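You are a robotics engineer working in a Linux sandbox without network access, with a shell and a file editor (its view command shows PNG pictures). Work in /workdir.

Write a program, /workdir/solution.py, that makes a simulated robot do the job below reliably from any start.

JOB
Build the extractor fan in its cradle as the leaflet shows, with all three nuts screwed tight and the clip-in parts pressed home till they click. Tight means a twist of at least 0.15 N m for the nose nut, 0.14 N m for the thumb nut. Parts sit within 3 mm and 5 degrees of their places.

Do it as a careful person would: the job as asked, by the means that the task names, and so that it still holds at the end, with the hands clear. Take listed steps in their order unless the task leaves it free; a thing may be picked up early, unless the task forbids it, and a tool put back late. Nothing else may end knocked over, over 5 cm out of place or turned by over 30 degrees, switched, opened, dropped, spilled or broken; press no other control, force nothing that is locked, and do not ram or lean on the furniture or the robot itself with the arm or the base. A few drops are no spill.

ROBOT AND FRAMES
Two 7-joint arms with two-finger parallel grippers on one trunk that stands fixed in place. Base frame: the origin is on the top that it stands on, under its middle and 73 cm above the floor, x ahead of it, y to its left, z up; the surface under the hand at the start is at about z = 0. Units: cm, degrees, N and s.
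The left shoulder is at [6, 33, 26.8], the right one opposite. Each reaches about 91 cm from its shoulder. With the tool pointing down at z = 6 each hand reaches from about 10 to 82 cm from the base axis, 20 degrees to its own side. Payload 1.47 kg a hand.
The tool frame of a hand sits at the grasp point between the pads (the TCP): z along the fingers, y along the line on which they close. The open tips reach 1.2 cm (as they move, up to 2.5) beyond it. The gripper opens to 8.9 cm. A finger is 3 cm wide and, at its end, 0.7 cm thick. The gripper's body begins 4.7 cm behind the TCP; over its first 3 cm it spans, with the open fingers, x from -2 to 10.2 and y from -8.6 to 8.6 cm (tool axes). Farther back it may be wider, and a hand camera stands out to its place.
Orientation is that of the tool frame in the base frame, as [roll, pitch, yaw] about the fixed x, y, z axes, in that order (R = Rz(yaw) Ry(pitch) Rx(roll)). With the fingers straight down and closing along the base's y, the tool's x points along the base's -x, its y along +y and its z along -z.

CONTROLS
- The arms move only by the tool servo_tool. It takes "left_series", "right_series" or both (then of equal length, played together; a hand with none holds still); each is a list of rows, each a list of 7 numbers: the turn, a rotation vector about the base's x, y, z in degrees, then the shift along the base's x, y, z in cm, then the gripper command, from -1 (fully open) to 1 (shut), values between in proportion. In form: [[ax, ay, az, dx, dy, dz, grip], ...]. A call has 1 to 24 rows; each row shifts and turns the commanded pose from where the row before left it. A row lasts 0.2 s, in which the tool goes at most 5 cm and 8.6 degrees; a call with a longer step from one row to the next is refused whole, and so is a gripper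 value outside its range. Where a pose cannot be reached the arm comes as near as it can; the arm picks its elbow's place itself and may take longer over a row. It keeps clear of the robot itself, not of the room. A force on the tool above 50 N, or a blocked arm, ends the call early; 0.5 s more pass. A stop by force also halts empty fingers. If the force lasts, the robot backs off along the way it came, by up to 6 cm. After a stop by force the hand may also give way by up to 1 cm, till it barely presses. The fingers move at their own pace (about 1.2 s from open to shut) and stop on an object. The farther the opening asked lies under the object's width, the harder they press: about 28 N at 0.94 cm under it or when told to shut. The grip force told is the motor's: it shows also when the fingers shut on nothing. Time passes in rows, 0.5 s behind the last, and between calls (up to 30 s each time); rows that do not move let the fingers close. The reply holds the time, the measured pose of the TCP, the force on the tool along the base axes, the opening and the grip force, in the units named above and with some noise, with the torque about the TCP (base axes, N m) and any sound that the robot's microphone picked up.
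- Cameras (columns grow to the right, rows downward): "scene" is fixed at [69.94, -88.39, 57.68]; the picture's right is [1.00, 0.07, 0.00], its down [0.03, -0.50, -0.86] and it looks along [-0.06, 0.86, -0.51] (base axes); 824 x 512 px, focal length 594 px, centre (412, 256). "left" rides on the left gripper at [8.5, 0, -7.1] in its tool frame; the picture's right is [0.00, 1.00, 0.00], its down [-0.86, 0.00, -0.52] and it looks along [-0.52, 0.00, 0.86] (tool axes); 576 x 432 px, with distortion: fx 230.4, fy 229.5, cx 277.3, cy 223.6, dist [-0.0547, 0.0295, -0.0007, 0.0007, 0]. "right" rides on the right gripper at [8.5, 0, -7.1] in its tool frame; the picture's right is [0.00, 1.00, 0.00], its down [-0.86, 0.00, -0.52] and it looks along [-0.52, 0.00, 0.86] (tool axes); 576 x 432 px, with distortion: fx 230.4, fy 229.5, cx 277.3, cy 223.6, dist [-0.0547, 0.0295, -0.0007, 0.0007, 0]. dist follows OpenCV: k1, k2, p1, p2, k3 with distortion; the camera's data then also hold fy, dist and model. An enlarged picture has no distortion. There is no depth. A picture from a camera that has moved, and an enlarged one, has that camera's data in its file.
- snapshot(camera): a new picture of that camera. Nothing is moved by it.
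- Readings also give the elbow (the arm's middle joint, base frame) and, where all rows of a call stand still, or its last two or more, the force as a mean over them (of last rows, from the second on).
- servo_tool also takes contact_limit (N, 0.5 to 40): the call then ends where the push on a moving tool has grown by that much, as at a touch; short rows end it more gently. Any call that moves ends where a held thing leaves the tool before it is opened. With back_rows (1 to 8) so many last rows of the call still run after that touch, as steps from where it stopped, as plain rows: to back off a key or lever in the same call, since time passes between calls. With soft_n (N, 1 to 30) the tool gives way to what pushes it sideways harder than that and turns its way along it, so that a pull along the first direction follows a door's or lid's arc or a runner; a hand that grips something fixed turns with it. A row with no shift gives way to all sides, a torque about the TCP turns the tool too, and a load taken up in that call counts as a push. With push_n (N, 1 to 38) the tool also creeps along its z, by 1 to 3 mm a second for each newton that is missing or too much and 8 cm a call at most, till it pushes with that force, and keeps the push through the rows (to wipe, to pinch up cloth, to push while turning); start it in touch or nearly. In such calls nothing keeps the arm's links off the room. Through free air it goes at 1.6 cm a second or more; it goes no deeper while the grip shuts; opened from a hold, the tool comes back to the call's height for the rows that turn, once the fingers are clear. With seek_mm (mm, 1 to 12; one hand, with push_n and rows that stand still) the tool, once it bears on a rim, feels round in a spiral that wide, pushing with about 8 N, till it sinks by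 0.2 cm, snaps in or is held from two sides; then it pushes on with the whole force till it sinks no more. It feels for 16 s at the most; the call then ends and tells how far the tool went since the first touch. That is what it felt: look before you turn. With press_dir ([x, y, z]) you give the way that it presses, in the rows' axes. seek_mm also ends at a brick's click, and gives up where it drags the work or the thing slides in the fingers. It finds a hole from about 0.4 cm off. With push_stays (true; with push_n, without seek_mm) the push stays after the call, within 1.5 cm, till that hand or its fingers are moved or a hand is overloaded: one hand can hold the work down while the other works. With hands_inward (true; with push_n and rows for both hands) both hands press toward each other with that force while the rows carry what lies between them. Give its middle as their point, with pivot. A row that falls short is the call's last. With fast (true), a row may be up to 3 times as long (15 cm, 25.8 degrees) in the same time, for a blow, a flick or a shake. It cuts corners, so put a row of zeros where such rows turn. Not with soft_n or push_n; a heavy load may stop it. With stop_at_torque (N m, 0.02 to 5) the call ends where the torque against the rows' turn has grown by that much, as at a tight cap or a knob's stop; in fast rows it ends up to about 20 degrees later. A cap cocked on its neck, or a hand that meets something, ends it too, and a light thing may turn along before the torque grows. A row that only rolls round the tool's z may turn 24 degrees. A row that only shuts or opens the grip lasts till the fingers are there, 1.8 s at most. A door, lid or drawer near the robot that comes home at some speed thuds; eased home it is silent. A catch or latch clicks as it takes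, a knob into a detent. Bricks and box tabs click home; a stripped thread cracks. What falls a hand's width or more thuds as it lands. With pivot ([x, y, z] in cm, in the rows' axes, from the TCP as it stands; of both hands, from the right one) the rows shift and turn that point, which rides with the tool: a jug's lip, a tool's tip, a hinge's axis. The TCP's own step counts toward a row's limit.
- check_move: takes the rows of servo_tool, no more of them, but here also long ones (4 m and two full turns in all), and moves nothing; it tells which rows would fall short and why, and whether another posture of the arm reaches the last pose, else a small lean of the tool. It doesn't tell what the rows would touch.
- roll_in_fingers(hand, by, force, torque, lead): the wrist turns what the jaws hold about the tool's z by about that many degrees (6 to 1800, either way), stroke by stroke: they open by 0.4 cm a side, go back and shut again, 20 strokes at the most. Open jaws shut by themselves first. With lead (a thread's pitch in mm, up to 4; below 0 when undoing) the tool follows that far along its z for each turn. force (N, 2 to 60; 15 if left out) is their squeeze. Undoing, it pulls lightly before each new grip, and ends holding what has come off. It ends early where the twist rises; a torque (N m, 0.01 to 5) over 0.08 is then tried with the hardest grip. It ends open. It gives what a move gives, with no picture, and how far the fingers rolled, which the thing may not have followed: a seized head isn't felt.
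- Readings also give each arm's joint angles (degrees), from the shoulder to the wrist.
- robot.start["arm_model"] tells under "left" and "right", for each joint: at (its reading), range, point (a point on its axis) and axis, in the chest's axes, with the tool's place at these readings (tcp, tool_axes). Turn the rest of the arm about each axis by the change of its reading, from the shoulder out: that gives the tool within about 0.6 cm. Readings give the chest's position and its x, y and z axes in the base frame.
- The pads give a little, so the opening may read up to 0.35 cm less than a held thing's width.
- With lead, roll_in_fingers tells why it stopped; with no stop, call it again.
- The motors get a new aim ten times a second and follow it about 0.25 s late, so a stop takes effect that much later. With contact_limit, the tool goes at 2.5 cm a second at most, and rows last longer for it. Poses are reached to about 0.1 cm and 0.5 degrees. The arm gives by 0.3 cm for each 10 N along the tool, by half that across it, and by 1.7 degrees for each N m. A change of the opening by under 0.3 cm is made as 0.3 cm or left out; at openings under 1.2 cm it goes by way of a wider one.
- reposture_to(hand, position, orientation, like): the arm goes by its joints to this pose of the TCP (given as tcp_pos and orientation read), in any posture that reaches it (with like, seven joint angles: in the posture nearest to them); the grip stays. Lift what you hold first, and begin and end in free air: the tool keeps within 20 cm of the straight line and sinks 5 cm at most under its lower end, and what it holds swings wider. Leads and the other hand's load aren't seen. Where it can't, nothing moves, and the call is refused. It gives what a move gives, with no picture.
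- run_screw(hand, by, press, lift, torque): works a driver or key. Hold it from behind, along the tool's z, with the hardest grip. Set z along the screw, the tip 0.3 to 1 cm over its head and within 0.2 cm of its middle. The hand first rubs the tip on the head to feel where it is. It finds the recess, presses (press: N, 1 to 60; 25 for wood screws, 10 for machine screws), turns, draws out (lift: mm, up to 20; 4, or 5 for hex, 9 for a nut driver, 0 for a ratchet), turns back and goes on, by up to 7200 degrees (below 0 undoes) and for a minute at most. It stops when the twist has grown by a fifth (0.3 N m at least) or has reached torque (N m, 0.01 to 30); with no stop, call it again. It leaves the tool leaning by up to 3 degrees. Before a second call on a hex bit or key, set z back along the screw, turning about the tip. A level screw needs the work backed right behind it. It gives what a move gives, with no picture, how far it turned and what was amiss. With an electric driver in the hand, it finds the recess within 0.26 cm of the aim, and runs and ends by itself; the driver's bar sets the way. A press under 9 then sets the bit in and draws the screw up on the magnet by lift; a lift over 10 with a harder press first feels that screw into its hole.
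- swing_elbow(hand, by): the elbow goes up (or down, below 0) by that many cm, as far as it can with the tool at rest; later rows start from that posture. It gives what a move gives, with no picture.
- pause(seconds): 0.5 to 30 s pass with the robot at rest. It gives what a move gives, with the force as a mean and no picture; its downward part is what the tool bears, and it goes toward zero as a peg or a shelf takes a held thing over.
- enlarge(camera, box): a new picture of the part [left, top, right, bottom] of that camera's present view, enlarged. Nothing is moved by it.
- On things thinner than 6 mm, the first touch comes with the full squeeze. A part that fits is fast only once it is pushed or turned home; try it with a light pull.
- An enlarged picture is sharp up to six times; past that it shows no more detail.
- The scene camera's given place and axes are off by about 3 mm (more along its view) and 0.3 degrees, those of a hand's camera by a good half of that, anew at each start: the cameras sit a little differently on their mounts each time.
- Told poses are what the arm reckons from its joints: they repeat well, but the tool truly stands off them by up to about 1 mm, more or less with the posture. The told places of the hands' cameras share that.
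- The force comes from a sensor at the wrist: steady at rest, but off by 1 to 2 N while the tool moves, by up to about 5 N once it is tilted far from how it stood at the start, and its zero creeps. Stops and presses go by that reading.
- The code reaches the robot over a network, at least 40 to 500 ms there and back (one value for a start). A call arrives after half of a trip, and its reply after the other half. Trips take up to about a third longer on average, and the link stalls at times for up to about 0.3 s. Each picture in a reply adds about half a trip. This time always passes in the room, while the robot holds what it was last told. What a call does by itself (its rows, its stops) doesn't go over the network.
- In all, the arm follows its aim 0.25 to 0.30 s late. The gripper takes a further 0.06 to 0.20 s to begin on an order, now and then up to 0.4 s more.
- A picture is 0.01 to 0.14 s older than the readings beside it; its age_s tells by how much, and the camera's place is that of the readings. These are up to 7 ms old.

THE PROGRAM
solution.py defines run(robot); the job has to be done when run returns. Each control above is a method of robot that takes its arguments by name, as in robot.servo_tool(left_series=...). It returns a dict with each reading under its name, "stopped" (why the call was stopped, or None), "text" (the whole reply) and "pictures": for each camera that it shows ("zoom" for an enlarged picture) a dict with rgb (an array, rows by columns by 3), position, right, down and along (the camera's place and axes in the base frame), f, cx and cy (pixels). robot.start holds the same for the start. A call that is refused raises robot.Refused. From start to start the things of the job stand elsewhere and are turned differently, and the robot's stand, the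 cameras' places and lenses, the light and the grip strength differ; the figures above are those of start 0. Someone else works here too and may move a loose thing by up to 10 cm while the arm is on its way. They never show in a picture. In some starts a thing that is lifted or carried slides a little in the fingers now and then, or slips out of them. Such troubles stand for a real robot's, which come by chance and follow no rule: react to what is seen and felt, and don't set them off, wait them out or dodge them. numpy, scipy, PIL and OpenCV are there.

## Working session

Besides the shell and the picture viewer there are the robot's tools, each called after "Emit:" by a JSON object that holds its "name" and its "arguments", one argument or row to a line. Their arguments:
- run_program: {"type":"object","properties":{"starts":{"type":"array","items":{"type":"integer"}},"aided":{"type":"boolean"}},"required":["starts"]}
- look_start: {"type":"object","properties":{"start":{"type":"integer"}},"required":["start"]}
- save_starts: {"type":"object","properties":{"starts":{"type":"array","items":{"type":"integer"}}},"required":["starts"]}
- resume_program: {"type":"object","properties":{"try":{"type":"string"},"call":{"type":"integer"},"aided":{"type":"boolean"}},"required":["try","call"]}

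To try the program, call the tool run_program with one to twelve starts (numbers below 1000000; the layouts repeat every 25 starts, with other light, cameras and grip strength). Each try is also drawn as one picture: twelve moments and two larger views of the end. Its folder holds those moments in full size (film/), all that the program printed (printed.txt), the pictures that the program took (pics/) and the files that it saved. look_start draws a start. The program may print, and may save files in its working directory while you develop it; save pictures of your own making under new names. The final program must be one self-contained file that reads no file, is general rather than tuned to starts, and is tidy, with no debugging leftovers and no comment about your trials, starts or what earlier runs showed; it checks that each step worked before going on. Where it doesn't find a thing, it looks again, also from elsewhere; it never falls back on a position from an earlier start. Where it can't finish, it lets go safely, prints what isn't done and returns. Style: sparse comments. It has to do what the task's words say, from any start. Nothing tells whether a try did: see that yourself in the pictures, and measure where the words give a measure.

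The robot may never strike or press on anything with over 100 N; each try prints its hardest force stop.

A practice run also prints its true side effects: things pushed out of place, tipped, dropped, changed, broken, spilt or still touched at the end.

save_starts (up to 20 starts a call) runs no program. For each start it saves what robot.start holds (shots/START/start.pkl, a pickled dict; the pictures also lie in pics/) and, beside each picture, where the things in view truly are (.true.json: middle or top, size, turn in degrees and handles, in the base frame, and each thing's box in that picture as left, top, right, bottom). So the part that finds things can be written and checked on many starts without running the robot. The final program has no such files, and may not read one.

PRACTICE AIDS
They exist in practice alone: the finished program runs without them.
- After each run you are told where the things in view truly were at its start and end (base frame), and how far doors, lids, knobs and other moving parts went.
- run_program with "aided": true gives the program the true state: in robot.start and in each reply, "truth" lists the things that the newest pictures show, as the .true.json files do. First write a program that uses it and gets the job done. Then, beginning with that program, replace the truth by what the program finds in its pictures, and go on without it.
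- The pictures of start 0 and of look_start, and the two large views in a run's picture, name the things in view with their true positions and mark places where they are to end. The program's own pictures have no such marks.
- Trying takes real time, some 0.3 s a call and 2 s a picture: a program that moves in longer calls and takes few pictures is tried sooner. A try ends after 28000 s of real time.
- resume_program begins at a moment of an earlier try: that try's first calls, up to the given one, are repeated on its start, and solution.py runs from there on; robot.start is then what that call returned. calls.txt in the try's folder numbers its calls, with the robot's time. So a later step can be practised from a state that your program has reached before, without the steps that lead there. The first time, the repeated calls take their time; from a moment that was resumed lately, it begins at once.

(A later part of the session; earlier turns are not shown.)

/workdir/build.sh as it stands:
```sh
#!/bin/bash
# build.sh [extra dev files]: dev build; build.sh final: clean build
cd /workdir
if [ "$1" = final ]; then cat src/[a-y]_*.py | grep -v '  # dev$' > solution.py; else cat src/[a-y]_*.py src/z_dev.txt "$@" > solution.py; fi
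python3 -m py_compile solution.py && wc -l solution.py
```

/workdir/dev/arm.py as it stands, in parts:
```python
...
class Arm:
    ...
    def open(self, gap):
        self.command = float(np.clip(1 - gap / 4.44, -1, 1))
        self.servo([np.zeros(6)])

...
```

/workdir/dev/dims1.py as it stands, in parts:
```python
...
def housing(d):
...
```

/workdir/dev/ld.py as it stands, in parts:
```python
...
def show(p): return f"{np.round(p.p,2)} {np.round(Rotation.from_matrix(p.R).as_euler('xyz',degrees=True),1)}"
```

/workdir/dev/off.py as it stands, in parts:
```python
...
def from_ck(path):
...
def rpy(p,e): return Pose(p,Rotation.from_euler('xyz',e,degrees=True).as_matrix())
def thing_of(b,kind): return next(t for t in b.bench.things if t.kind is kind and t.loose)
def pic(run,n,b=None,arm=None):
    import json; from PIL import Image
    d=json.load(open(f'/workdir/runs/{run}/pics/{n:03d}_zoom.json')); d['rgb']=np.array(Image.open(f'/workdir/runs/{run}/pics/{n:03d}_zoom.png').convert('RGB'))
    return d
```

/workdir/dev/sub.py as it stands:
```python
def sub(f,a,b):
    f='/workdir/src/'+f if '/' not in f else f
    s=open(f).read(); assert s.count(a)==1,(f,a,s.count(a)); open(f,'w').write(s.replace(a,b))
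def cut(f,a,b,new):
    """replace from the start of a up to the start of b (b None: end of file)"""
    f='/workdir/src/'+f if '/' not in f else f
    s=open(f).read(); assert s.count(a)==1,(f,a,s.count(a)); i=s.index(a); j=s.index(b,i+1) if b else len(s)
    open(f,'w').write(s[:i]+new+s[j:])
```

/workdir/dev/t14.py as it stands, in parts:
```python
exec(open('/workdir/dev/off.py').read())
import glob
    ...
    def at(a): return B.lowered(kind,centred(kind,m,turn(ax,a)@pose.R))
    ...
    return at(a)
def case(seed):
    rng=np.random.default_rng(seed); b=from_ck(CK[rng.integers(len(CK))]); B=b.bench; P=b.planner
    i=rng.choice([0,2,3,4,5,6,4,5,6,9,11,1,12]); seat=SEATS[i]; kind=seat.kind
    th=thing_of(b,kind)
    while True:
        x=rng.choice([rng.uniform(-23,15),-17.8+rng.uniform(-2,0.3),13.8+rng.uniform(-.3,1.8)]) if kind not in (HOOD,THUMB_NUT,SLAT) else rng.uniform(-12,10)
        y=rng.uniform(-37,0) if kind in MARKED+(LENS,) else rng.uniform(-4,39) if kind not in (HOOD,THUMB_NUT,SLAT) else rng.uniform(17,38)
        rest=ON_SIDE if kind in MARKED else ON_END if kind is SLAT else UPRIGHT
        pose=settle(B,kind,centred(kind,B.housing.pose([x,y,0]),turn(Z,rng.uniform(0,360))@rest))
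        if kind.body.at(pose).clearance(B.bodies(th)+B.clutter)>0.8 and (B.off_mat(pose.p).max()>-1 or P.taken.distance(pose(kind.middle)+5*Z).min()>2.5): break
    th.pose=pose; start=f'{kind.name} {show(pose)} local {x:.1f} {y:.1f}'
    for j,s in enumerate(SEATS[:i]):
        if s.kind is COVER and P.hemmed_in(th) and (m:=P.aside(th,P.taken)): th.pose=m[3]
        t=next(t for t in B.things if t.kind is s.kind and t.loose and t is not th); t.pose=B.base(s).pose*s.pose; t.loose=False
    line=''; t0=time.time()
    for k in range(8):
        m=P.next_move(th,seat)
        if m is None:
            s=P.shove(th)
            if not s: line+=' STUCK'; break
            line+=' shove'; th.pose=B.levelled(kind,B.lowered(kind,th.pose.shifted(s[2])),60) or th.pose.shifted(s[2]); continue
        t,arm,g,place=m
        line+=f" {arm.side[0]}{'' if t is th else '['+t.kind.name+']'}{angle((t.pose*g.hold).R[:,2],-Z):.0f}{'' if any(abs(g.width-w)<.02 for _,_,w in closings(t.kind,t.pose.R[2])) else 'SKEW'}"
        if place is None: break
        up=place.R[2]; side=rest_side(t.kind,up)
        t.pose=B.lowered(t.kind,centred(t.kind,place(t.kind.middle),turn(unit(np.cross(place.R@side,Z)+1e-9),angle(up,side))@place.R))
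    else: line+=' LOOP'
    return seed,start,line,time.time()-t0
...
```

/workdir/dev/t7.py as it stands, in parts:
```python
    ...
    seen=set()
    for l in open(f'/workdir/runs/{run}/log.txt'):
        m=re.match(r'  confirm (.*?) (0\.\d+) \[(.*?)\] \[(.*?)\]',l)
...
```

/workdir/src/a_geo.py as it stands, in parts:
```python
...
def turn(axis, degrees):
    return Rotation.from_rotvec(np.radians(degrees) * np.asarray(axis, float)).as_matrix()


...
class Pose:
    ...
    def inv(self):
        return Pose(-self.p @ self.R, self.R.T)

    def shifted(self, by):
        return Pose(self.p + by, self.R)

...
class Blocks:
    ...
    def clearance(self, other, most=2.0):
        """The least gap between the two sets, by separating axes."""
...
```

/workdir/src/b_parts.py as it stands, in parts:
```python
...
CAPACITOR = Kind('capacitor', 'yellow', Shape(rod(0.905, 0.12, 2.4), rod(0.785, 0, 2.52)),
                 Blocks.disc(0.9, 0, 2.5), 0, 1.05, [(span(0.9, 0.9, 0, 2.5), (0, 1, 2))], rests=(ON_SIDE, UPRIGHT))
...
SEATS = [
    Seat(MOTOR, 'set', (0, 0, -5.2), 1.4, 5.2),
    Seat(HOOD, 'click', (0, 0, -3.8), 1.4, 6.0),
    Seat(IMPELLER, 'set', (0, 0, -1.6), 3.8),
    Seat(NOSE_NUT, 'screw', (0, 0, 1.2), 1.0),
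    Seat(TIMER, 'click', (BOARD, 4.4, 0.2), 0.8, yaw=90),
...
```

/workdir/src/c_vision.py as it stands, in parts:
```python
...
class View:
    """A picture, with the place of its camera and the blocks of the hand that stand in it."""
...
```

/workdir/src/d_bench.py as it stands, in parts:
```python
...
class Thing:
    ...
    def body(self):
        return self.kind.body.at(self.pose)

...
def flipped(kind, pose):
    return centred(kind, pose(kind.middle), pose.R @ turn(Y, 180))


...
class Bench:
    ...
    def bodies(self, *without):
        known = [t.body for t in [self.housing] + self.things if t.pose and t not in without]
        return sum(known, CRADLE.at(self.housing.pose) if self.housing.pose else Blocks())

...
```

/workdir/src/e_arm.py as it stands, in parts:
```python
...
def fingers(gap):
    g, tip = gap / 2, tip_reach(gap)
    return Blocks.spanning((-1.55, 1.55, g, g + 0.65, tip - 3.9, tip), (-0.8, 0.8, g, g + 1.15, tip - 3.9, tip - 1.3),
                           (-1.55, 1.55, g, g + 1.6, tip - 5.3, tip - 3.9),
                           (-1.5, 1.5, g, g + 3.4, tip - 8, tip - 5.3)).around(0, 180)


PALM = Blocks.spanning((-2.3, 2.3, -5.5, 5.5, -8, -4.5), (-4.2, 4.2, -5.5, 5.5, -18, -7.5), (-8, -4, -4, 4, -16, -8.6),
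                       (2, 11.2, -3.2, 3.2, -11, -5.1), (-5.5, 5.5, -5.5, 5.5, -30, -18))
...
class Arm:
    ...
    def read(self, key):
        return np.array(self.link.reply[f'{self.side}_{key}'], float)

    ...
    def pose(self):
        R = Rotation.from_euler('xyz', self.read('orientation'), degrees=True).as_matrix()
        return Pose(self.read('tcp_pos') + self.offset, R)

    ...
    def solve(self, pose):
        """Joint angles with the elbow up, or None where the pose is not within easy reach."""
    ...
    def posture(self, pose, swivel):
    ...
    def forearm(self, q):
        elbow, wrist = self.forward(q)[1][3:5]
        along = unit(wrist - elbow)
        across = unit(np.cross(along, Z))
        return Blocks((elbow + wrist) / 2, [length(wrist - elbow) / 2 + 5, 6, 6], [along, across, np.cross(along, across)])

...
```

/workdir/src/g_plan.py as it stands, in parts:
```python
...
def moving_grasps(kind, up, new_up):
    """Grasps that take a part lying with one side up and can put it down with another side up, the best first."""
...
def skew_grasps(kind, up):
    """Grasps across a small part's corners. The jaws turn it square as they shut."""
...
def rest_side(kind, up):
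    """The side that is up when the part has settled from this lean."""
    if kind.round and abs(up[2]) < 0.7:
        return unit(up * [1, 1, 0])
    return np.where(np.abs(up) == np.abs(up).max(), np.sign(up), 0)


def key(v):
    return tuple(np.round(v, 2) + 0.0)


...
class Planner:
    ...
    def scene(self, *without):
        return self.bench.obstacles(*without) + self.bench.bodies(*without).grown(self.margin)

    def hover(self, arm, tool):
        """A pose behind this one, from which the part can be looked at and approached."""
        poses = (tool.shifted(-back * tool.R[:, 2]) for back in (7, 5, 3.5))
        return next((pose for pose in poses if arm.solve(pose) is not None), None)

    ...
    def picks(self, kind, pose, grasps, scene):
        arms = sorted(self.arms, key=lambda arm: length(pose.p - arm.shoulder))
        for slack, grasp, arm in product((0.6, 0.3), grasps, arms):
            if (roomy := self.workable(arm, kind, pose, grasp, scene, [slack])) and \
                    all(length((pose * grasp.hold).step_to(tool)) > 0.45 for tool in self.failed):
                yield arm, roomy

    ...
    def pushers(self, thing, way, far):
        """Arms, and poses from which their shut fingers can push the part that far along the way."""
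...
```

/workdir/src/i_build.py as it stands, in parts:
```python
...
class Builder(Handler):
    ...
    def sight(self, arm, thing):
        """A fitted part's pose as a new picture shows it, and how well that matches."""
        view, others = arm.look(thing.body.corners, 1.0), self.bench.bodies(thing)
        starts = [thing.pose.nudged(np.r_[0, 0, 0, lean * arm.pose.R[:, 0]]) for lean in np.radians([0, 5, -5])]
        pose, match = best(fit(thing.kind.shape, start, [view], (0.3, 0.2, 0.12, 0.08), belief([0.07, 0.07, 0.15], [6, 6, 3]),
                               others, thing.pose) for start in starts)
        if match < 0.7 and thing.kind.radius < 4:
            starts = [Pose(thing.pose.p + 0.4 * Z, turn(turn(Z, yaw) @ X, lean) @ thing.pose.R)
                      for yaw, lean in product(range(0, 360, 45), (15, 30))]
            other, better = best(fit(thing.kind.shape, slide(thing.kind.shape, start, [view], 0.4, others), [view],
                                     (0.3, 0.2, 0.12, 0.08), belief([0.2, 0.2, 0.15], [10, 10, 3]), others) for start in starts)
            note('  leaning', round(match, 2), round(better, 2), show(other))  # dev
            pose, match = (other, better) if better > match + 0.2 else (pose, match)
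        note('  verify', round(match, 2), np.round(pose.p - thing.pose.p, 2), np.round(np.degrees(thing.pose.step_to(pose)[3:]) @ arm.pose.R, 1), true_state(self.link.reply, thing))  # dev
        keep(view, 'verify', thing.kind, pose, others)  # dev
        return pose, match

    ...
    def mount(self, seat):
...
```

```bash
cd /workdir && python3 - <<'EOF'
s=open('dev/t14.py').read()
s=s.replace("def case(seed):","def setup(seed):").replace("    line=''; t0=time.time()\n","    return b,th,seat,start\ndef case(seed):\n    b,th,seat,start=setup(seed); B=b.bench; P=b.planner; kind=th.kind\n    line=''; t0=time.time()\n")
open('dev/t14.py','w').write(s)
EOF
cat > /tmp/l.py <<'EOF'
__name__='x'
exec(open('/workdir/dev/t14.py').read())
from collections import Counter
def why(b,th,pose,g):
    B=b.bench; tool=pose*g.hold; jaws=(fingers(g.width+0.6)+fingers(g.width)).at(tool); palm=PALM.at(tool)
    if palm.clearance(B.clutter)<.5: return 'palm-clutter'
    if palm.clearance(B.bodies(th))<.5: return 'palm-bodies'
    if jaws.clearance(B.mat.body)<=.05: return 'jaws-mat'
    if jaws.clearance(b.planner.scene(th))<=.05: return 'jaws'
    if palm.clearance(b.planner.scene(th))<.5: return 'palm'
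    r=[]
    for a in b.arms:
        q=a.solve(tool)
        r.append('ok' if q is not None and b.planner.hover(a,tool) and a.forearm(q).clearance(b.planner.scene(th))>1 else 'fore' if q is not None else 'shoulder' if a.posture(tool,0) is not None else 'joint')
    return '/'.join(r)
for seed in (55,61,81,92,139,227):
    b,th,seat,start=setup(seed); B=b.bench; P=b.planner; kind=th.kind; up=th.pose.R[2]; P.margin=0.05
    print(seed,start,'clutter',round(th.body.clearance(B.clutter,12),1))
    G=moving_grasps(kind,key(up),key(rest_side(kind,up)))
    print('  ',dict(Counter(why(b,th,th.pose,g) for g in G)))
    print('   skew',dict(Counter(why(b,th,th.pose,g) for g in skew_grasps(kind,up))))
    for d in (-17,-13,-7,7,13,17):
        way=B.mat.pose.R[:,1]*np.sign(d)
        print('    dy',d,'path',round(min(th.body.at(Pose(k*way)).clearance(B.bodies(th)+B.clutter+B.mat.body) for k in range(abs(d))),1),'picks',len(list(islice(P.picks(kind,th.pose.shifted(abs(d)*way),G[::len(G)//100+1],P.scene(th)),3))),'pushers',len(list(islice(P.pushers(th,way,abs(d)),2))))
EOF
python3 /tmp/l.py 2>&1 | grep -v -i gimbal
```

```text
55 pilot lens [ 36.1  -16.62  -0.01] [   0.     0.  -106.5] local -19.3 -9.1 clutter 1.3
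   {'palm-clutter': 1293, 'palm-bodies': 636, 'jaws-mat': 51}
   skew {}
    dy -17 path 0.2 picks 3 pushers 0
    dy -13 path 0.2 picks 3 pushers 0
    dy -7 path 0.2 picks 0 pushers 0
    dy 7 path 0.6 picks 0 pushers 0
    dy 13 path 0.6 picks 0 pushers 0
    dy 17 path 0.6 picks 0 pushers 0
61 capacitor [ 31.28 -40.03   0.58] [ 44.9 -14.8  75.7] local -18.2 -28.0 clutter 5.7
   {'palm-clutter': 81, 'jaws-mat': 71, 'joint/joint': 22, 'fore/joint': 2, 'palm': 6}
   skew {'jaws-mat': 265, 'palm-clutter': 35, 'palm-bodies': 36, 'joint/joint': 88, 'jaws': 8}
    dy -17 path -0.4 picks 0 pushers 0
    dy -13 path -0.4 picks 0 pushers 0
    dy -7 path -0.4 picks 0 pushers 0
    dy 7 path -0.4 picks 0 pushers 2
    dy 13 path -0.4 picks 0 pushers 0
    dy 17 path -0.4 picks 0 pushers 0
81 terminal block [ 37.21 -10.84   0.8 ] [  90.     0.  -101.8] local -19.2 -3.1 clutter 3.1
   {'palm-bodies': 727, 'palm-clutter': 395, 'jaws-mat': 250}
   skew {'palm-bodies': 214, 'jaws-mat': 61, 'palm-clutter': 157}
    dy -17 path -0.0 picks 3 pushers 0
    dy -13 path -0.0 picks 3 pushers 0
    dy -7 path -0.0 picks 0 pushers 0
    dy 7 path -0.0 picks 0 pushers 0
    dy 13 path -0.0 picks 0 pushers 0
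    dy 17 path -0.0 picks 0 pushers 0
92 capacitor [ 35.96 -11.56   0.91] [90.   0.  12.6] local -19.0 -5.3 clutter 1.8
   {'palm-bodies': 480, 'palm-clutter': 523, 'jaws-mat': 93}
   skew {'palm-clutter': 219, 'palm-bodies': 187, 'jaws-mat': 26}
    dy -17 path 0.0 picks 0 pushers 0
    dy -13 path 0.0 picks 0 pushers 0
    dy -7 path 0.0 picks 0 pushers 0
    dy 7 path 0.0 picks 0 pushers 0
    dy 13 path 0.0 picks 0 pushers 0
    dy 17 path 0.0 picks 0 pushers 0
139 terminal block [ 34.75 -15.78   0.8 ] [ 90.   0. 103.] local -19.4 -8.0 clutter 1.2
   {'palm-bodies': 531, 'palm-clutter': 730, 'jaws-mat': 111}
   skew {'palm-clutter': 268, 'palm-bodies': 125, 'jaws-mat': 39}
    dy -17 path 0.2 picks 0 pushers 0
    dy -13 path 0.2 picks 0 pushers 0
    dy -7 path 0.2 picks 0 pushers 0
    dy 7 path 0.2 picks 0 pushers 0
    dy 13 path 0.2 picks 0 pushers 0
    dy 17 path 0.2 picks 0 pushers 0
227 timer module [ 30.49 -35.5    1.1 ] [ 82.9 -18.8  21.1] local -19.4 -24.2 clutter 6.3
   {'palm': 146, 'fore/joint': 172, 'palm-clutter': 198, 'joint/joint': 49, 'fore/fore': 12, 'palm-bodies': 7, 'jaws': 4, 'joint/fore': 2}
   skew {'palm-clutter': 98, 'jaws-mat': 259, 'joint/joint': 31, 'fore/joint': 8, 'palm-bodies': 36}
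    dy -17 path -1.3 picks 0 pushers 2
    dy -13 path -0.0 picks 0 pushers 2
    dy -7 path -0.0 picks 0 pushers 2
    dy 7 path -0.0 picks 0 pushers 0
    dy 13 path -1.7 picks 0 pushers 0
    dy 17 path -1.7 picks 0 pushers 0
```

```bash
cd /workdir && python3 - <<'EOF'
s=open('dev/t14.py').read()
s=s.replace("    b,th,seat,start=setup(seed); B=b.bench; P=b.planner; kind=th.kind\n","    return play(seed,*setup(seed))\ndef play(seed,b,th,seat,start):\n    B=b.bench; P=b.planner; kind=th.kind\n")
open('dev/t14.py','w').write(s)
EOF
cat > /tmp/l.py <<'EOF'
__name__='x'
exec(open('/workdir/dev/t14.py').read())
rng=np.random.default_rng(0)
for ck in ('042_start14/ck05.pkl','041_start14/ck05.pkl','032_start14/ck05.pkl'):
  for k in range(4):
    b=from_ck(ck); th=thing_of(b,CAPACITOR)
    th.pose=flipped(CAPACITOR,rpy(np.array([35.01,-32.26,0.71])+rng.normal(0,.05,3),np.array([53,-0.8,80])+rng.normal(0,1,3)))
    print(ck,play(k,b,th,SEATS[5],'')[2:])
EOF
python3 /tmp/l.py 2>&1 | grep -v -i gimbal
```

```text
042_start14/ck05.pkl (' r15SKEW r0 r35 r0', 2.4657933712005615)
042_start14/ck05.pkl (' r15SKEW r0 r35 r0', 2.0729501247406006)
042_start14/ck05.pkl (' r15SKEW r0 r35 r0', 1.9230120182037354)
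042_start14/ck05.pkl (' r15SKEW r0 r35 r0', 2.02386212348938)
041_start14/ck05.pkl (' r15SKEW r0 r35 r0', 2.0106706619262695)
041_start14/ck05.pkl (' r15SKEW r0 r35 r0', 2.512620687484741)
041_start14/ck05.pkl (' r15SKEW r0 r35 r0', 2.60089373588562)
041_start14/ck05.pkl (' r15SKEW r0 r35 r0', 3.0603573322296143)
032_start14/ck05.pkl (' r15SKEW r0 r35 r0', 2.363105058670044)
032_start14/ck05.pkl (' r15SKEW r0 r35 r0', 1.9458329677581787)
032_start14/ck05.pkl (' r15SKEW r0 r35 r0', 2.062598466873169)
032_start14/ck05.pkl (' r15SKEW r0 r35 r0', 2.1315672397613525)
```

```bash
cd /workdir && python3 - <<'EOF'
exec(open('/workdir/dev/sub.py').read())
sub('i_build.py',"""            starts = [Pose(thing.pose.p + 0.4 * Z, turn(turn(Z, yaw) @ X, lean) @ thing.pose.R)
                      for yaw, lean in product(range(0, 360, 45), (15, 30))]
""","""            starts = [Pose(thing.pose.p + 0.45 * Z, turn(turn(Z, yaw) @ X, lean) @ thing.pose.R)
                      for yaw, lean in [(0, 0), *product(range(0, 360, 45), (15, 30))]]
""")
EOF
./build.sh; cat > /tmp/l.py <<'EOF'
exec(open('/workdir/dev/off.py').read())
note=print
for run,side in (('042_start13',0),('042_start22',None),('042_start2',None)):
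    log=open(f'/workdir/runs/{run}/log.txt').read()
    side=[l for l in log.splitlines() if l.startswith('t=') and 'capacitor' in l][-1].split()[2]
    c0=int(log.split('step 5 capacitor call ')[1].split()[0]); c1=int(log.split('step 6 terminal block call ')[1].split()[0])
    calls=[l.split() for l in open(f'/workdir/runs/{run}/calls.txt')]
    en=[int(c[0]) for c in calls if c[-1]=='enlarge']
    pn=sorted(int(f[:3]) for f in os.listdir(f'/workdir/runs/{run}/pics') if f.endswith('zoom.png'))
    b=from_ck(run+'/ck05.pkl'); th=thing_of(b,CAPACITOR); th.pose=b.bench.housing.pose*SEATS[5].pose
    c=[c for c in en if c0<c<=c1][-2]
    arm=b.arms[side=='right']; v=View(pic(run,pn[en.index(c)])); v.cam=(v.cam*arm.skew).shifted(arm.offset)
    class A:
        pose=v.cam*arm.mount.inv()
        def look(s,*a): return v
    p,m=b.sight(A(),th); print(c,show(p),p.tilt,m,p(CAPACITOR.middle))
EOF
python3 /tmp/l.py
```

```text
1948 solution.py
  leaning 0.54 0.89 [44.59 -7.57  7.7 ] [-0.1 -0.8 -0.1]
  verify 0.89 [-0.05 -0.08  0.41] [-0.5  0.6  0. ] 
201 [44.59 -7.57  7.7 ] [-0.1 -0.8 -0.1] 0.7757824663661903 0.8856826948316505 [44.57 -7.57  8.95]
  leaning 0.57 0.89 [44.61 -7.59  7.72] [0.7 0.2 0.1]
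  verify 0.89 [-0.05 -0.04  0.42] [ 0.7  0.2 -0. ] 
203 [44.61 -7.59  7.72] [0.7 0.2 0.1] 0.6897311815051101 0.8908724682642475 [44.62 -7.61  8.97]
  leaning 0.58 0.88 [44.67 -7.5   7.72] [0.5 0.1 0. ]
  verify 0.88 [-0.04 -0.02  0.42] [0.5 0.1 0. ] 
209 [44.67 -7.5   7.72] [0.5 0.1 0. ] 0.4867120602098527 0.8828630582666954 [44.67 -7.51  8.97]
```

```bash
cd /workdir && cat dev/cfg.json && ./build.sh
```

```text
{}
1948 solution.py
```

Emit:
{"name": "run_program", "arguments": {
  "starts": [38,39,44,47,50,51,52,53,54,55,56,57],
  "aided": true
}}

```text
start 38: the program ran to its end; ended at 2717 s after 1320 calls; force stops 0; side effects: none; picture: runs/043_start38/film.png
truly, at the start (base frame, cm): fan motor middle [68.7, 14.7, 4.9], turned -43.0 degrees; impeller middle [36.3, 19.7, 2.4], turned -177.0 degrees; front frame middle [47.3, -29.5, 3.4], turned 90.0 degrees; motor hood middle [53.4, 11.9, 2.2], turned -30.0 degrees; nose nut middle [70.4, 8.4, 1.6], turned -86.0 degrees; terminal block middle [40.0, -16.9, 2.0], turned 111.0 degrees; capacitor middle [58.0, -18.3, 2.1], turned 141.0 degrees; timer module middle [63.1, -40.6, 1.8], turned -149.0 degrees; wiring cover middle [66.6, -29.0, 3.0], turned 68.0 degrees; pilot lens middle [68.0, -41.2, 2.0], turned 139.0 degrees; thumb nut middle [46.1, 17.5, 2.1], turned 36.0 degrees; thumb nut middle [56.6, 20.9, 2.1], turned -3.0 degrees; grille slat middle [63.7, 26.1, 1.7], turned 80.0 degrees; grille slat middle [59.0, 30.5, 1.7], turned -81.0 degrees; grille slat middle [53.3, 27.5, 2.0], turned 90.0 degrees; grille slat middle [48.8, 27.5, 2.0], turned 90.0 degrees
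truly, at the end (base frame, cm): fan motor middle [55.2, -7.4, 5.6], turned 1.0 degrees; impeller middle [55.3, -7.4, 6.9], turned -127.0 degrees; front frame middle [55.2, -7.5, 9.3], turned -90.0 degrees; motor hood middle [55.3, -7.5, 4.3], turned 180.0 degrees; nose nut middle [55.2, -7.4, 9.2], turned -135.0 degrees; terminal block middle [44.7, -12.1, 8.4], turned -90.0 degrees; timer module middle [44.7, -3.1, 8.6], turned -91.0 degrees; wiring cover middle [44.7, -7.5, 8.9], turned -90.0 degrees; pilot lens middle [44.6, -7.5, 11.0], turned 170.0 degrees; thumb nut middle [48.3, -0.6, 12.4], turned -7.0 degrees; thumb nut middle [62.3, -14.4, 12.4], turned 30.0 degrees; grille slat middle [52.7, -7.5, 11.6], turned -90.0 degrees; grille slat middle [48.3, -26.5, 7.7], turned -180.0 degrees; grille slat middle [57.7, -7.5, 11.6], turned -90.0 degrees; grille slat middle [55.2, -7.5, 11.6], turned -90.0 degrees; grille slat middle [60.2, -7.5, 11.6], turned -90.0 degrees
Stopped: the right arm was stopped on its way. Not fitted: slat

start 39: the program ran to its end; ended at 1527 s after 1009 calls; force stops 0; side effects: none; picture: runs/043_start39/film.png
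truly, at the start (base frame, cm): fan motor middle [54.8, 8.0, 4.9], turned 90.0 degrees; impeller middle [43.8, 11.5, 2.6], turned 90.0 degrees; front frame middle [47.3, -29.5, 3.4], turned 90.0 degrees; motor hood middle [52.9, 15.8, 2.2], turned -179.0 degrees; nose nut middle [70.5, -8.7, 1.5], turned 18.0 degrees; terminal block middle [43.2, -40.7, 2.0], turned 35.0 degrees; capacitor middle [36.1, -32.5, 1.4], turned -176.0 degrees; timer module middle [59.7, -40.9, 1.8], turned 66.0 degrees; wiring cover middle [68.0, -29.1, 3.0], turned -109.0 degrees; pilot lens middle [51.0, -44.0, 2.0], turned -123.0 degrees; thumb nut middle [60.2, 12.7, 2.1], turned -43.0 degrees; thumb nut middle [63.3, 17.2, 2.1], turned 90.0 degrees; grille slat middle [62.3, 27.5, 2.0], turned 90.0 degrees; grille slat middle [57.8, 27.5, 2.0], turned 90.0 degrees; grille slat middle [53.3, 27.5, 2.0], turned 90.0 degrees; grille slat middle [48.8, 27.5, 2.0], turned 90.0 degrees
truly, at the end (base frame, cm): fan motor middle [55.3, -7.5, 5.6], turned 1.0 degrees; impeller middle [55.3, -7.5, 6.9], turned 19.0 degrees; front frame middle [55.2, -7.5, 9.3], turned -90.0 degrees; motor hood middle [55.3, -7.5, 4.3], turned 90.0 degrees; nose nut middle [55.3, -7.5, 9.2], turned -22.0 degrees; terminal block middle [44.7, -12.1, 8.4], turned -90.0 degrees; capacitor middle [44.7, -7.5, 8.6], turned 81.0 degrees; timer module middle [44.7, -3.1, 8.6], turned -90.0 degrees; wiring cover middle [44.7, -7.5, 8.9], turned 90.0 degrees; pilot lens middle [44.7, -7.5, 11.0], turned -92.0 degrees; thumb nut middle [48.3, -0.6, 12.4], turned -85.0 degrees; thumb nut middle [62.3, -14.4, 12.4], turned 135.0 degrees; grille slat middle [50.2, -7.5, 11.6], turned -90.0 degrees; grille slat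 middle [52.7, -7.5, 11.6], turned -90.0 degrees; grille slat middle [55.2, -7.5, 11.6], turned -90.0 degrees; grille slat middle [57.7, -7.5, 11.6], turned -90.0 degrees

start 44: the program ran to its end; ended at 2031 s after 1035 calls; force stops 0; side effects: none; picture: runs/043_start44/film.png
truly, at the start (base frame, cm): fan motor middle [60.0, 6.3, 4.9], turned -107.0 degrees; impeller middle [36.8, 20.6, 2.5], turned 10.0 degrees; front frame middle [47.3, -29.5, 3.4], turned 90.0 degrees; motor hood middle [56.0, 14.5, 2.2], turned 20.0 degrees; nose nut middle [66.6, 23.9, 2.2], turned -180.0 degrees; terminal block middle [40.5, -41.8, 2.0], turned -25.0 degrees; capacitor middle [34.6, -33.3, 0.9], turned 118.0 degrees; timer module middle [70.0, -42.9, 1.5], turned 144.0 degrees; wiring cover middle [65.0, -32.7, 3.0], turned 147.0 degrees; pilot lens middle [49.4, -41.3, 2.0], turned 109.0 degrees; thumb nut middle [63.3, 12.0, 2.1], turned 90.0 degrees; thumb nut middle [63.3, 17.2, 2.1], turned 90.0 degrees; grille slat middle [62.3, 27.5, 2.0], turned 90.0 degrees; grille slat middle [57.8, 27.5, 2.0], turned 90.0 degrees; grille slat middle [53.3, 27.5, 2.0], turned 90.0 degrees; grille slat middle [50.5, 28.1, 1.7], turned 95.0 degrees
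truly, at the end (base frame, cm): fan motor middle [55.2, -7.5, 5.6], turned 90.0 degrees; impeller middle [55.2, -7.5, 6.9], turned -34.0 degrees; front frame middle [55.2, -7.6, 9.3], turned -90.0 degrees; motor hood middle [55.2, -7.5, 4.3], turned -90.0 degrees; nose nut middle [55.2, -7.5, 9.2], turned 135.0 degrees; capacitor middle [44.6, -7.5, 8.6], turned -21.0 degrees; timer module middle [44.6, -3.1, 8.6], turned 90.0 degrees; wiring cover middle [44.6, -7.5, 8.9], turned 90.0 degrees; pilot lens middle [44.6, -7.5, 11.0], turned 139.0 degrees; thumb nut middle [48.2, -0.6, 12.4], turned 46.0 degrees; thumb nut middle [62.2, -14.4, 12.4], turned 109.0 degrees; grille slat middle [52.7, -7.6, 11.6], turned -90.0 degrees; grille slat middle [55.2, -7.6, 11.6], turned -90.0 degrees; grille slat middle [57.7, -7.6, 11.6], turned -90.0 degrees; grille slat middle [50.2, -7.6, 11.6], turned -90.0 degrees; grille slat middle [60.2, -7.6, 11.6], turned -90.0 degrees

start 47: the program ran to its end; ended at 2023 s after 1219 calls; force stops 0; side effects: none; picture: runs/043_start47/film.png
truly, at the start (base frame, cm): fan motor middle [72.2, 22.0, 4.1], turned -77.0 degrees; impeller middle [46.4, 9.8, 2.6], turned -134.0 degrees; front frame middle [47.3, -29.5, 3.4], turned 90.0 degrees; motor hood middle [58.1, 14.4, 2.2], turned -86.0 degrees; nose nut middle [70.9, -13.3, 1.5], turned 80.0 degrees; terminal block middle [34.8, -37.9, 1.1], turned 72.0 degrees; capacitor middle [55.1, -19.0, 2.1], turned 93.0 degrees; timer module middle [40.2, -42.2, 1.8], turned 83.0 degrees; wiring cover middle [65.5, -34.0, 3.0], turned -24.0 degrees; pilot lens middle [44.8, -42.5, 2.0], turned 38.0 degrees; thumb nut middle [52.6, 19.3, 2.1], turned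 -99.0 degrees; thumb nut middle [63.3, 17.2, 2.1], turned 90.0 degrees; grille slat middle [62.3, 27.5, 2.0], turned 90.0 degrees; grille slat middle [57.8, 27.5, 2.0], turned 90.0 degrees; grille slat middle [55.0, 28.7, 1.7], turned -86.0 degrees; grille slat middle [48.8, 27.5, 2.0], turned 90.0 degrees
truly, at the end (base frame, cm): fan motor middle [55.3, -7.6, 5.6], turned -179.0 degrees; impeller middle [55.2, -7.6, 6.9], turned 172.0 degrees; front frame middle [55.4, -7.5, 9.3], turned -90.0 degrees; motor hood middle [55.3, -7.6, 4.3], turned -180.0 degrees; nose nut middle [55.3, -7.6, 9.2], turned 34.0 degrees; wiring cover middle [44.7, -7.5, 8.9], turned 90.0 degrees; pilot lens middle [44.7, -7.5, 11.0], turned 68.0 degrees; thumb nut middle [48.3, -0.6, 12.4], turned -144.0 degrees; thumb nut middle [62.3, -14.5, 12.4], turned 110.0 degrees; grille slat middle [52.9, -7.5, 11.6], turned 90.0 degrees; grille slat middle [55.4, -7.5, 11.6], turned -90.0 degrees; grille slat middle [50.4, -7.5, 11.6], turned -90.0 degrees; grille slat middle [57.9, -7.5, 11.6], turned -90.0 degrees; grille slat middle [60.4, -7.5, 11.6], turned -90.0 degrees; small yellow t-shirt middle [24.3, -47.9, 2.8], its own corners (two of the hem, then the upper outer ends) [[30.6, -49.7, 0.2], [27.7, -41.0, 0.2], [24.7, -38.3, 0.1], [28.7, -56.1, 0.1]], the middle of its top edge [14.3, -45.8, 0.2], 20% lying open

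start 50: the program ran to its end; ended at 1729 s after 1044 calls; force stops 0; side effects: none; picture: runs/043_start50/film.png
truly, at the start (base frame, cm): fan motor middle [67.7, 27.2, 4.9], turned 98.0 degrees; impeller middle [41.5, 14.4, 2.6], turned 9.0 degrees; front frame middle [47.3, -29.5, 3.4], turned 90.0 degrees; motor hood middle [52.5, 14.9, 2.2], turned 24.0 degrees; nose nut middle [69.0, 8.3, 2.2], turned 140.0 degrees; terminal block middle [39.1, -10.1, 2.0], turned 23.0 degrees; capacitor middle [35.6, -32.7, 0.9], turned 48.0 degrees; timer module middle [67.8, -13.0, 1.8], turned -31.0 degrees; wiring cover middle [64.6, -25.8, 3.0], turned -121.0 degrees; pilot lens middle [66.3, -40.5, 2.0], turned -75.0 degrees; thumb nut middle [63.3, 12.0, 2.1], turned 90.0 degrees; thumb nut middle [60.5, 17.4, 2.1], turned 105.0 degrees; grille slat middle [62.3, 27.5, 2.0], turned 90.0 degrees; grille slat middle [57.8, 27.5, 2.0], turned 90.0 degrees; grille slat middle [51.7, 30.3, 1.7], turned -96.0 degrees; grille slat middle [48.8, 27.5, 2.0], turned 90.0 degrees
truly, at the end (base frame, cm): fan motor middle [55.3, -7.5, 5.6], turned 1.0 degrees; impeller middle [55.4, -7.5, 6.9], turned -33.0 degrees; front frame middle [55.4, -7.6, 9.3], turned -90.0 degrees; motor hood middle [55.3, -7.5, 4.3], turned -90.0 degrees; nose nut middle [55.3, -7.5, 9.2], turned 97.0 degrees; terminal block middle [44.7, -12.1, 8.4], turned 90.0 degrees; capacitor middle [44.7, -7.5, 8.6], turned 52.0 degrees; wiring cover middle [44.7, -7.5, 8.9], turned 90.0 degrees; pilot lens middle [44.7, -7.5, 11.0], turned -45.0 degrees; thumb nut middle [62.3, -14.4, 12.4], turned 108.0 degrees; thumb nut middle [48.3, -0.6, 12.4], turned 66.0 degrees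; grille slat middle [52.9, -7.6, 11.6], turned -90.0 degrees; grille slat middle [55.4, -7.6, 11.6], turned -90.0 degrees; grille slat middle [50.4, -7.6, 11.6], turned 90.0 degrees; grille slat middle [57.9, -7.6, 11.6], turned -90.0 degrees; grille slat middle [60.4, -7.6, 11.6], turned -90.0 degrees

start 51: the program ran to its end; ended at 1923 s after 1277 calls; force stops 1, the hardest at 50 N; side effects: none; picture: runs/043_start51/film.png
truly, at the start (base frame, cm): fan motor middle [72.3, -6.0, 4.0], turned 29.0 degrees; impeller middle [35.4, 26.0, 2.2], turned 165.0 degrees; front frame middle [49.1, -31.8, 3.4], turned 87.0 degrees; motor hood middle [54.3, 14.2, 2.2], turned -11.0 degrees; nose nut middle [70.7, 15.5, 1.0], turned -64.0 degrees; terminal block middle [42.0, -44.0, 2.0], turned -71.0 degrees; capacitor middle [38.7, -17.6, 2.1], turned -86.0 degrees; timer module middle [55.8, -19.8, 1.8], turned -58.0 degrees; wiring cover middle [65.4, -40.1, 3.0], turned 66.0 degrees; pilot lens middle [36.3, -33.9, 0.8], turned -63.0 degrees; thumb nut middle [63.3, 12.0, 2.1], turned 90.0 degrees; thumb nut middle [63.3, 17.2, 2.1], turned 90.0 degrees; grille slat middle [62.3, 27.5, 2.0], turned 90.0 degrees; grille slat middle [56.0, 24.6, 1.7], turned 91.0 degrees; grille slat middle [53.3, 27.5, 2.0], turned 90.0 degrees; grille slat middle [48.8, 27.5, 2.0], turned 90.0 degrees
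truly, at the end (base frame, cm): fan motor middle [55.3, -7.6, 5.6], turned -89.0 degrees; impeller middle [55.2, -7.6, 6.9], turned 118.0 degrees; front frame middle [55.3, -7.6, 9.3], turned 90.0 degrees; motor hood middle [55.3, -7.6, 4.3], turned 180.0 degrees; nose nut middle [55.3, -7.6, 9.2], turned -114.0 degrees; capacitor middle [44.7, -7.6, 8.6], turned -30.0 degrees; wiring cover middle [44.7, -7.6, 8.9], turned -90.0 degrees; pilot lens middle [44.7, -7.6, 11.0], turned -33.0 degrees; thumb nut middle [48.3, -0.7, 12.4], turned 45.0 degrees; thumb nut middle [62.3, -14.5, 12.4], turned 179.0 degrees; grille slat middle [55.3, -7.6, 11.6], turned -90.0 degrees; grille slat middle [52.8, -7.6, 11.6], turned -90.0 degrees; grille slat middle [57.8, -7.6, 11.6], turned -90.0 degrees; grille slat middle [60.3, -7.6, 11.6], turned -90.0 degrees; grille slat middle [50.3, -7.6, 11.6], turned -90.0 degrees; small yellow t-shirt middle [24.3, -47.9, 2.8], its own corners (two of the hem, then the upper outer ends) [[30.6, -49.7, 0.2], [27.7, -41.0, 0.2], [24.7, -38.3, 0.1], [28.7, -56.1, 0.1]], the middle of its top edge [14.3, -45.8, 0.2], 20% lying open

start 52: the program ran to its end; ended at 1599 s after 999 calls; force stops 0; side effects: none; picture: runs/043_start52/film.png
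truly, at the start (base frame, cm): fan motor middle [72.3, 33.0, 4.1], turned 101.0 degrees; impeller middle [44.2, 9.7, 2.6], turned -160.0 degrees; front frame middle [49.5, -27.9, 3.4], turned -101.0 degrees; motor hood middle [54.8, 16.0, 2.2], turned 90.0 degrees; nose nut middle [53.4, 7.5, 2.2], turned -166.0 degrees; terminal block middle [70.1, -42.8, 1.6], turned 179.0 degrees; capacitor middle [57.9, -42.6, 2.1], turned -119.0 degrees; timer module middle [38.0, -43.7, 1.8], turned -99.0 degrees; wiring cover middle [67.6, -27.8, 3.0], turned -82.0 degrees; pilot lens middle [46.1, -41.2, 2.0], turned 58.0 degrees; thumb nut middle [63.4, 14.7, 2.1], turned -13.0 degrees; thumb nut middle [56.7, 21.3, 2.1], turned 84.0 degrees; grille slat middle [62.3, 27.5, 2.0], turned 90.0 degrees; grille slat middle [58.8, 30.7, 1.7], turned -94.0 degrees; grille slat middle [53.3, 27.5, 2.0], turned 90.0 degrees; grille slat middle [48.8, 27.5, 2.0], turned 90.0 degrees
truly, at the end (base frame, cm): fan motor middle [55.3, -7.5, 5.6], turned 1.0 degrees; impeller middle [55.3, -7.5, 6.9], turned 172.0 degrees; front frame middle [55.2, -7.5, 9.3], turned -90.0 degrees; motor hood middle [55.3, -7.5, 4.3], turned 0.0 degrees; nose nut middle [55.3, -7.5, 9.2], turned 147.0 degrees; terminal block middle [44.7, -12.0, 8.4], turned -90.0 degrees; capacitor middle [44.7, -7.4, 8.6], turned 70.0 degrees; wiring cover middle [44.7, -7.4, 8.9], turned -90.0 degrees; pilot lens middle [44.7, -7.4, 11.0], turned 89.0 degrees; thumb nut middle [62.3, -14.4, 12.4], turned 3.0 degrees; thumb nut middle [48.3, -0.6, 12.4], turned 42.0 degrees; grille slat middle [52.7, -7.5, 11.6], turned -90.0 degrees; grille slat middle [50.2, -7.5, 11.6], turned -90.0 degrees; grille slat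 middle [55.2, -7.5, 11.6], turned -91.0 degrees; grille slat middle [57.7, -7.5, 11.6], turned -90.0 degrees; grille slat middle [60.2, -7.5, 11.6], turned -90.0 degrees

start 53: the program ran to its end; ended at 1484 s after 934 calls; force stops 0; side effects: none; picture: runs/043_start53/film.png
truly, at the start (base frame, cm): fan motor middle [68.5, 18.8, 4.9], turned -8.0 degrees; impeller middle [41.9, 14.1, 2.6], turned -16.0 degrees; front frame middle [47.6, -26.8, 3.4], turned 88.0 degrees; motor hood middle [54.8, 16.0, 2.2], turned 90.0 degrees; nose nut middle [68.7, 26.5, 2.2], turned -161.0 degrees; terminal block middle [42.5, -44.0, 2.0], turned 153.0 degrees; capacitor middle [35.2, -37.4, 0.9], turned 170.0 degrees; timer module middle [29.2, -34.8, 0.6], turned -113.0 degrees; wiring cover middle [62.3, -29.5, 3.0], turned 90.0 degrees; pilot lens middle [68.8, -31.3, 2.0], turned 142.0 degrees; thumb nut middle [63.3, 12.0, 2.1], turned 90.0 degrees; thumb nut middle [63.3, 17.2, 2.1], turned 90.0 degrees; grille slat middle [62.3, 27.5, 2.0], turned 90.0 degrees; grille slat middle [57.8, 27.5, 2.0], turned 90.0 degrees; grille slat middle [53.3, 27.5, 2.0], turned 90.0 degrees; grille slat middle [48.8, 27.5, 2.0], turned 90.0 degrees
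truly, at the end (base frame, cm): fan motor middle [55.3, -7.6, 5.6], turned 1.0 degrees; impeller middle [55.3, -7.6, 6.9], turned -85.0 degrees; front frame middle [55.4, -7.6, 9.3], turned -90.0 degrees; motor hood middle [55.3, -7.5, 4.3], turned 0.0 degrees; nose nut middle [55.3, -7.6, 9.2], turned 154.0 degrees; terminal block middle [44.7, -12.1, 8.4], turned -90.0 degrees; capacitor middle [44.7, -7.5, 8.6], turned -124.0 degrees; timer module middle [44.7, -3.1, 8.6], turned -89.0 degrees; wiring cover middle [44.7, -7.5, 8.9], turned 90.0 degrees; pilot lens middle [44.7, -7.5, 11.0], turned 175.0 degrees; thumb nut middle [62.3, -14.5, 12.4], turned 107.0 degrees; thumb nut middle [48.3, -0.6, 12.4], turned 48.0 degrees; grille slat middle [50.4, -7.6, 11.6], turned -90.0 degrees; grille slat middle [52.9, -7.6, 11.6], turned -90.0 degrees; grille slat middle [55.4, -7.6, 11.6], turned -90.0 degrees; grille slat middle [57.9, -7.6, 11.6], turned -90.0 degrees

start 54: the program ran to its end; ended at 1299 s after 894 calls; force stops 0; side effects: none; picture: runs/043_start54/film.png
truly, at the start (base frame, cm): fan motor middle [49.8, 8.0, 4.9], turned 90.0 degrees; impeller middle [38.3, 13.5, 2.6], turned -8.0 degrees; front frame middle [42.3, -29.5, 3.4], turned 90.0 degrees; motor hood middle [48.5, 14.8, 2.2], turned -127.0 degrees; nose nut middle [62.5, 15.2, 2.2], turned -121.0 degrees; terminal block middle [39.1, -41.9, 2.0], turned 58.0 degrees; capacitor middle [62.3, -32.5, 2.1], turned 34.0 degrees; timer module middle [49.4, -43.4, 1.8], turned 41.0 degrees; wiring cover middle [57.3, -29.5, 3.0], turned 90.0 degrees; pilot lens middle [54.7, -43.5, 2.0], turned 89.0 degrees; thumb nut middle [58.3, 12.0, 2.1], turned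 90.0 degrees; thumb nut middle [57.6, 16.6, 2.1], turned 113.0 degrees; grille slat middle [57.3, 27.5, 2.0], turned 90.0 degrees; grille slat middle [52.8, 27.5, 2.0], turned 90.0 degrees; grille slat middle [48.3, 27.5, 2.0], turned 90.0 degrees; grille slat middle [43.8, 27.5, 2.0], turned 90.0 degrees
truly, at the end (base frame, cm): fan motor middle [50.3, -7.5, 5.6], turned 1.0 degrees; impeller middle [50.4, -7.5, 6.9], turned -31.0 degrees; front frame middle [50.4, -7.4, 9.3], turned -90.0 degrees; motor hood middle [50.3, -7.5, 4.3], turned 90.0 degrees; nose nut middle [50.3, -7.5, 9.2], turned -160.0 degrees; capacitor middle [39.7, -7.5, 8.6], turned 129.0 degrees; wiring cover middle [39.7, -7.5, 8.9], turned 90.0 degrees; pilot lens middle [39.7, -7.5, 11.0], turned 119.0 degrees; thumb nut middle [57.3, -14.4, 12.4], turned 48.0 degrees; thumb nut middle [43.3, -0.6, 12.4], turned 71.0 degrees; grille slat middle [45.4, -7.4, 11.6], turned -90.0 degrees; grille slat middle [47.9, -7.4, 11.6], turned -90.0 degrees; grille slat middle [50.4, -7.4, 11.6], turned -90.0 degrees; grille slat middle [52.9, -7.4, 11.6], turned -90.0 degrees; grille slat middle [55.4, -7.5, 11.6], turned 90.0 degrees; small yellow t-shirt middle [19.3, -47.9, 2.8], its own corners (two of the hem, then the upper outer ends) [[25.6, -49.7, 0.2], [22.7, -41.0, 0.2], [19.7, -38.3, 0.1], [23.7, -56.1, 0.1]], the middle of its top edge [9.3, -45.8, 0.2], 20% lying open

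start 55: the program ran to its end; ended at 1761 s after 1120 calls; force stops 0; side effects: none; picture: runs/043_start55/film.png
truly, at the start (base frame, cm): fan motor middle [72.2, 9.6, 4.0], turned -66.0 degrees; impeller middle [42.0, 11.5, 2.6], turned -73.0 degrees; front frame middle [47.3, -29.5, 3.4], turned 90.0 degrees; motor hood middle [54.8, 16.0, 2.2], turned 90.0 degrees; nose nut middle [69.1, 25.9, 2.2], turned -15.0 degrees; terminal block middle [39.3, -44.0, 2.0], turned 66.0 degrees; capacitor middle [67.4, -27.6, 2.1], turned 62.0 degrees; timer module middle [65.2, -44.0, 1.8], turned -42.0 degrees; wiring cover middle [62.3, -29.5, 3.0], turned 90.0 degrees; pilot lens middle [48.8, -40.3, 2.0], turned -4.0 degrees; thumb nut middle [63.3, 12.0, 2.1], turned 90.0 degrees; thumb nut middle [59.8, 17.1, 2.1], turned 7.0 degrees; grille slat middle [62.3, 27.5, 2.0], turned 90.0 degrees; grille slat middle [58.7, 31.3, 1.7], turned -88.0 degrees; grille slat middle [53.3, 27.5, 2.0], turned 90.0 degrees; grille slat middle [48.8, 27.5, 2.0], turned 90.0 degrees
truly, at the end (base frame, cm): fan motor middle [55.3, -7.5, 5.6], turned -179.0 degrees; impeller middle [55.2, -7.6, 6.9], turned -136.0 degrees; front frame middle [55.3, -7.5, 9.3], turned -90.0 degrees; motor hood middle [55.3, -7.5, 4.3], turned -90.0 degrees; nose nut middle [55.3, -7.5, 9.2], turned -65.0 degrees; terminal block middle [44.7, -12.1, 8.4], turned -90.0 degrees; capacitor middle [44.7, -7.5, 8.6], turned 111.0 degrees; timer module middle [44.7, -3.1, 8.6], turned -91.0 degrees; wiring cover middle [44.7, -7.5, 8.9], turned 90.0 degrees; pilot lens middle [44.7, -7.5, 11.0], turned 25.0 degrees; thumb nut middle [62.3, -14.4, 12.4], turned 107.0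 degrees; thumb nut middle [48.3, -0.6, 12.4], turned -26.0 degrees; grille slat middle [50.3, -7.5, 11.6], turned 90.0 degrees; grille slat middle [52.8, -7.5, 11.6], turned -90.0 degrees; grille slat middle [55.3, -7.5, 11.6], turned -90.0 degrees; grille slat middle [57.8, -7.6, 11.6], turned -90.0 degrees

start 56: the program ran to its end; ended at 1549 s after 995 calls; force stops 0; side effects: none; picture: runs/043_start56/film.png
truly, at the start (base frame, cm): fan motor middle [72.4, -3.5, 4.1], turned 107.0 degrees; impeller middle [43.3, 8.1, 2.6], turned 9.0 degrees; front frame middle [47.3, -29.5, 3.4], turned 90.0 degrees; motor hood middle [55.8, 16.5, 2.2], turned -76.0 degrees; nose nut middle [68.1, 25.8, 2.2], turned 153.0 degrees; terminal block middle [33.5, -34.7, 0.8], turned -170.0 degrees; capacitor middle [64.6, -43.7, 2.1], turned -37.0 degrees; timer module middle [69.1, -30.2, 1.8], turned 88.0 degrees; wiring cover middle [64.2, -31.8, 3.0], turned 93.0 degrees; pilot lens middle [54.5, -43.4, 2.0], turned -136.0 degrees; thumb nut middle [63.3, 12.0, 2.1], turned 90.0 degrees; thumb nut middle [63.3, 17.2, 2.1], turned 90.0 degrees; grille slat middle [62.3, 27.5, 2.0], turned 90.0 degrees; grille slat middle [57.8, 27.5, 2.0], turned 90.0 degrees; grille slat middle [53.3, 27.5, 2.0], turned 90.0 degrees; grille slat middle [48.8, 27.5, 2.0], turned 90.0 degrees
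truly, at the end (base frame, cm): fan motor middle [55.2, -7.5, 5.6], turned 1.0 degrees; impeller middle [55.2, -7.5, 6.9], turned -33.0 degrees; front frame middle [55.3, -7.5, 9.3], turned -90.0 degrees; motor hood middle [55.3, -7.5, 4.3], turned -180.0 degrees; nose nut middle [55.2, -7.5, 9.2], turned 107.0 degrees; terminal block middle [44.6, -12.1, 8.4], turned -90.0 degrees; capacitor middle [44.6, -7.5, 8.6], turned 75.0 degrees; timer module middle [44.7, -3.1, 8.6], turned -90.0 degrees; wiring cover middle [44.7, -7.5, 8.9], turned 90.0 degrees; pilot lens middle [44.7, -7.5, 11.0], turned -105.0 degrees; thumb nut middle [48.3, -0.6, 12.4], turned 48.0 degrees; thumb nut middle [62.2, -14.4, 12.4], turned 114.0 degrees; grille slat middle [50.3, -7.5, 11.6], turned -90.0 degrees; grille slat middle [52.8, -7.5, 11.6], turned -90.0 degrees; grille slat middle [55.3, -7.5, 11.6], turned -90.0 degrees; grille slat middle [57.8, -7.5, 11.6], turned -90.0 degrees

start 57: the program ran to its end; ended at 1539 s after 976 calls; force stops 0; side effects: none; picture: runs/043_start57/film.png
truly, at the start (base frame, cm): fan motor middle [54.8, 8.0, 4.9], turned 90.0 degrees; impeller middle [35.3, 22.4, 2.1], turned -22.0 degrees; front frame middle [47.3, -29.5, 3.4], turned 90.0 degrees; motor hood middle [54.8, 16.0, 2.2], turned 90.0 degrees; nose nut middle [68.7, 11.5, 2.2], turned 172.0 degrees; terminal block middle [38.8, -44.3, 2.0], turned 89.0 degrees; capacitor middle [52.0, -40.7, 2.1], turned 130.0 degrees; timer module middle [68.7, -19.3, 1.8], turned -176.0 degrees; wiring cover middle [60.8, -27.5, 3.0], turned 92.0 degrees; pilot lens middle [67.9, -28.2, 2.0], turned 58.0 degrees; thumb nut middle [47.3, 13.2, 2.1], turned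 -69.0 degrees; thumb nut middle [63.3, 17.2, 2.1], turned 90.0 degrees; grille slat middle [62.3, 27.5, 2.0], turned 90.0 degrees; grille slat middle [57.8, 27.5, 2.0], turned 90.0 degrees; grille slat middle [53.3, 27.5, 2.0], turned 90.0 degrees; grille slat middle [48.8, 27.5, 2.0], turned 90.0 degrees
truly, at the end (base frame, cm): fan motor middle [55.3, -7.5, 5.6], turned 0.0 degrees; impeller middle [55.3, -7.5, 6.9], turned -86.0 degrees; front frame middle [55.3, -7.6, 9.3], turned -90.0 degrees; motor hood middle [55.3, -7.5, 4.3], turned -1.0 degrees; nose nut middle [55.3, -7.5, 9.2], turned 118.0 degrees; timer module middle [44.7, -3.1, 8.6], turned -91.0 degrees; wiring cover middle [44.7, -7.5, 8.9], turned 90.0 degrees; pilot lens middle [44.7, -7.5, 11.0], turned 88.0 degrees; thumb nut middle [48.3, -0.6, 12.4], turned -115.0 degrees; thumb nut middle [62.2, -14.5, 12.4], turned 111.0 degrees; grille slat middle [50.3, -7.6, 11.6], turned -90.0 degrees; grille slat middle [52.8, -7.6, 11.6], turned -91.0 degrees; grille slat middle [55.3, -7.6, 11.6], turned -90.0 degrees; grille slat middle [57.8, -7.6, 11.6], turned -90.0 degrees; grille slat middle [60.3, -7.6, 11.6], turned -90.0 degrees; small yellow t-shirt middle [24.3, -47.9, 2.8], its own corners (two of the hem, then the upper outer ends) [[30.6, -49.7, 0.2], [27.7, -41.0, 0.2], [24.7, -38.3, 0.1], [28.7, -56.1, 0.1]], the middle of its top edge [14.3, -45.8, 0.2], 20% lying open
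```

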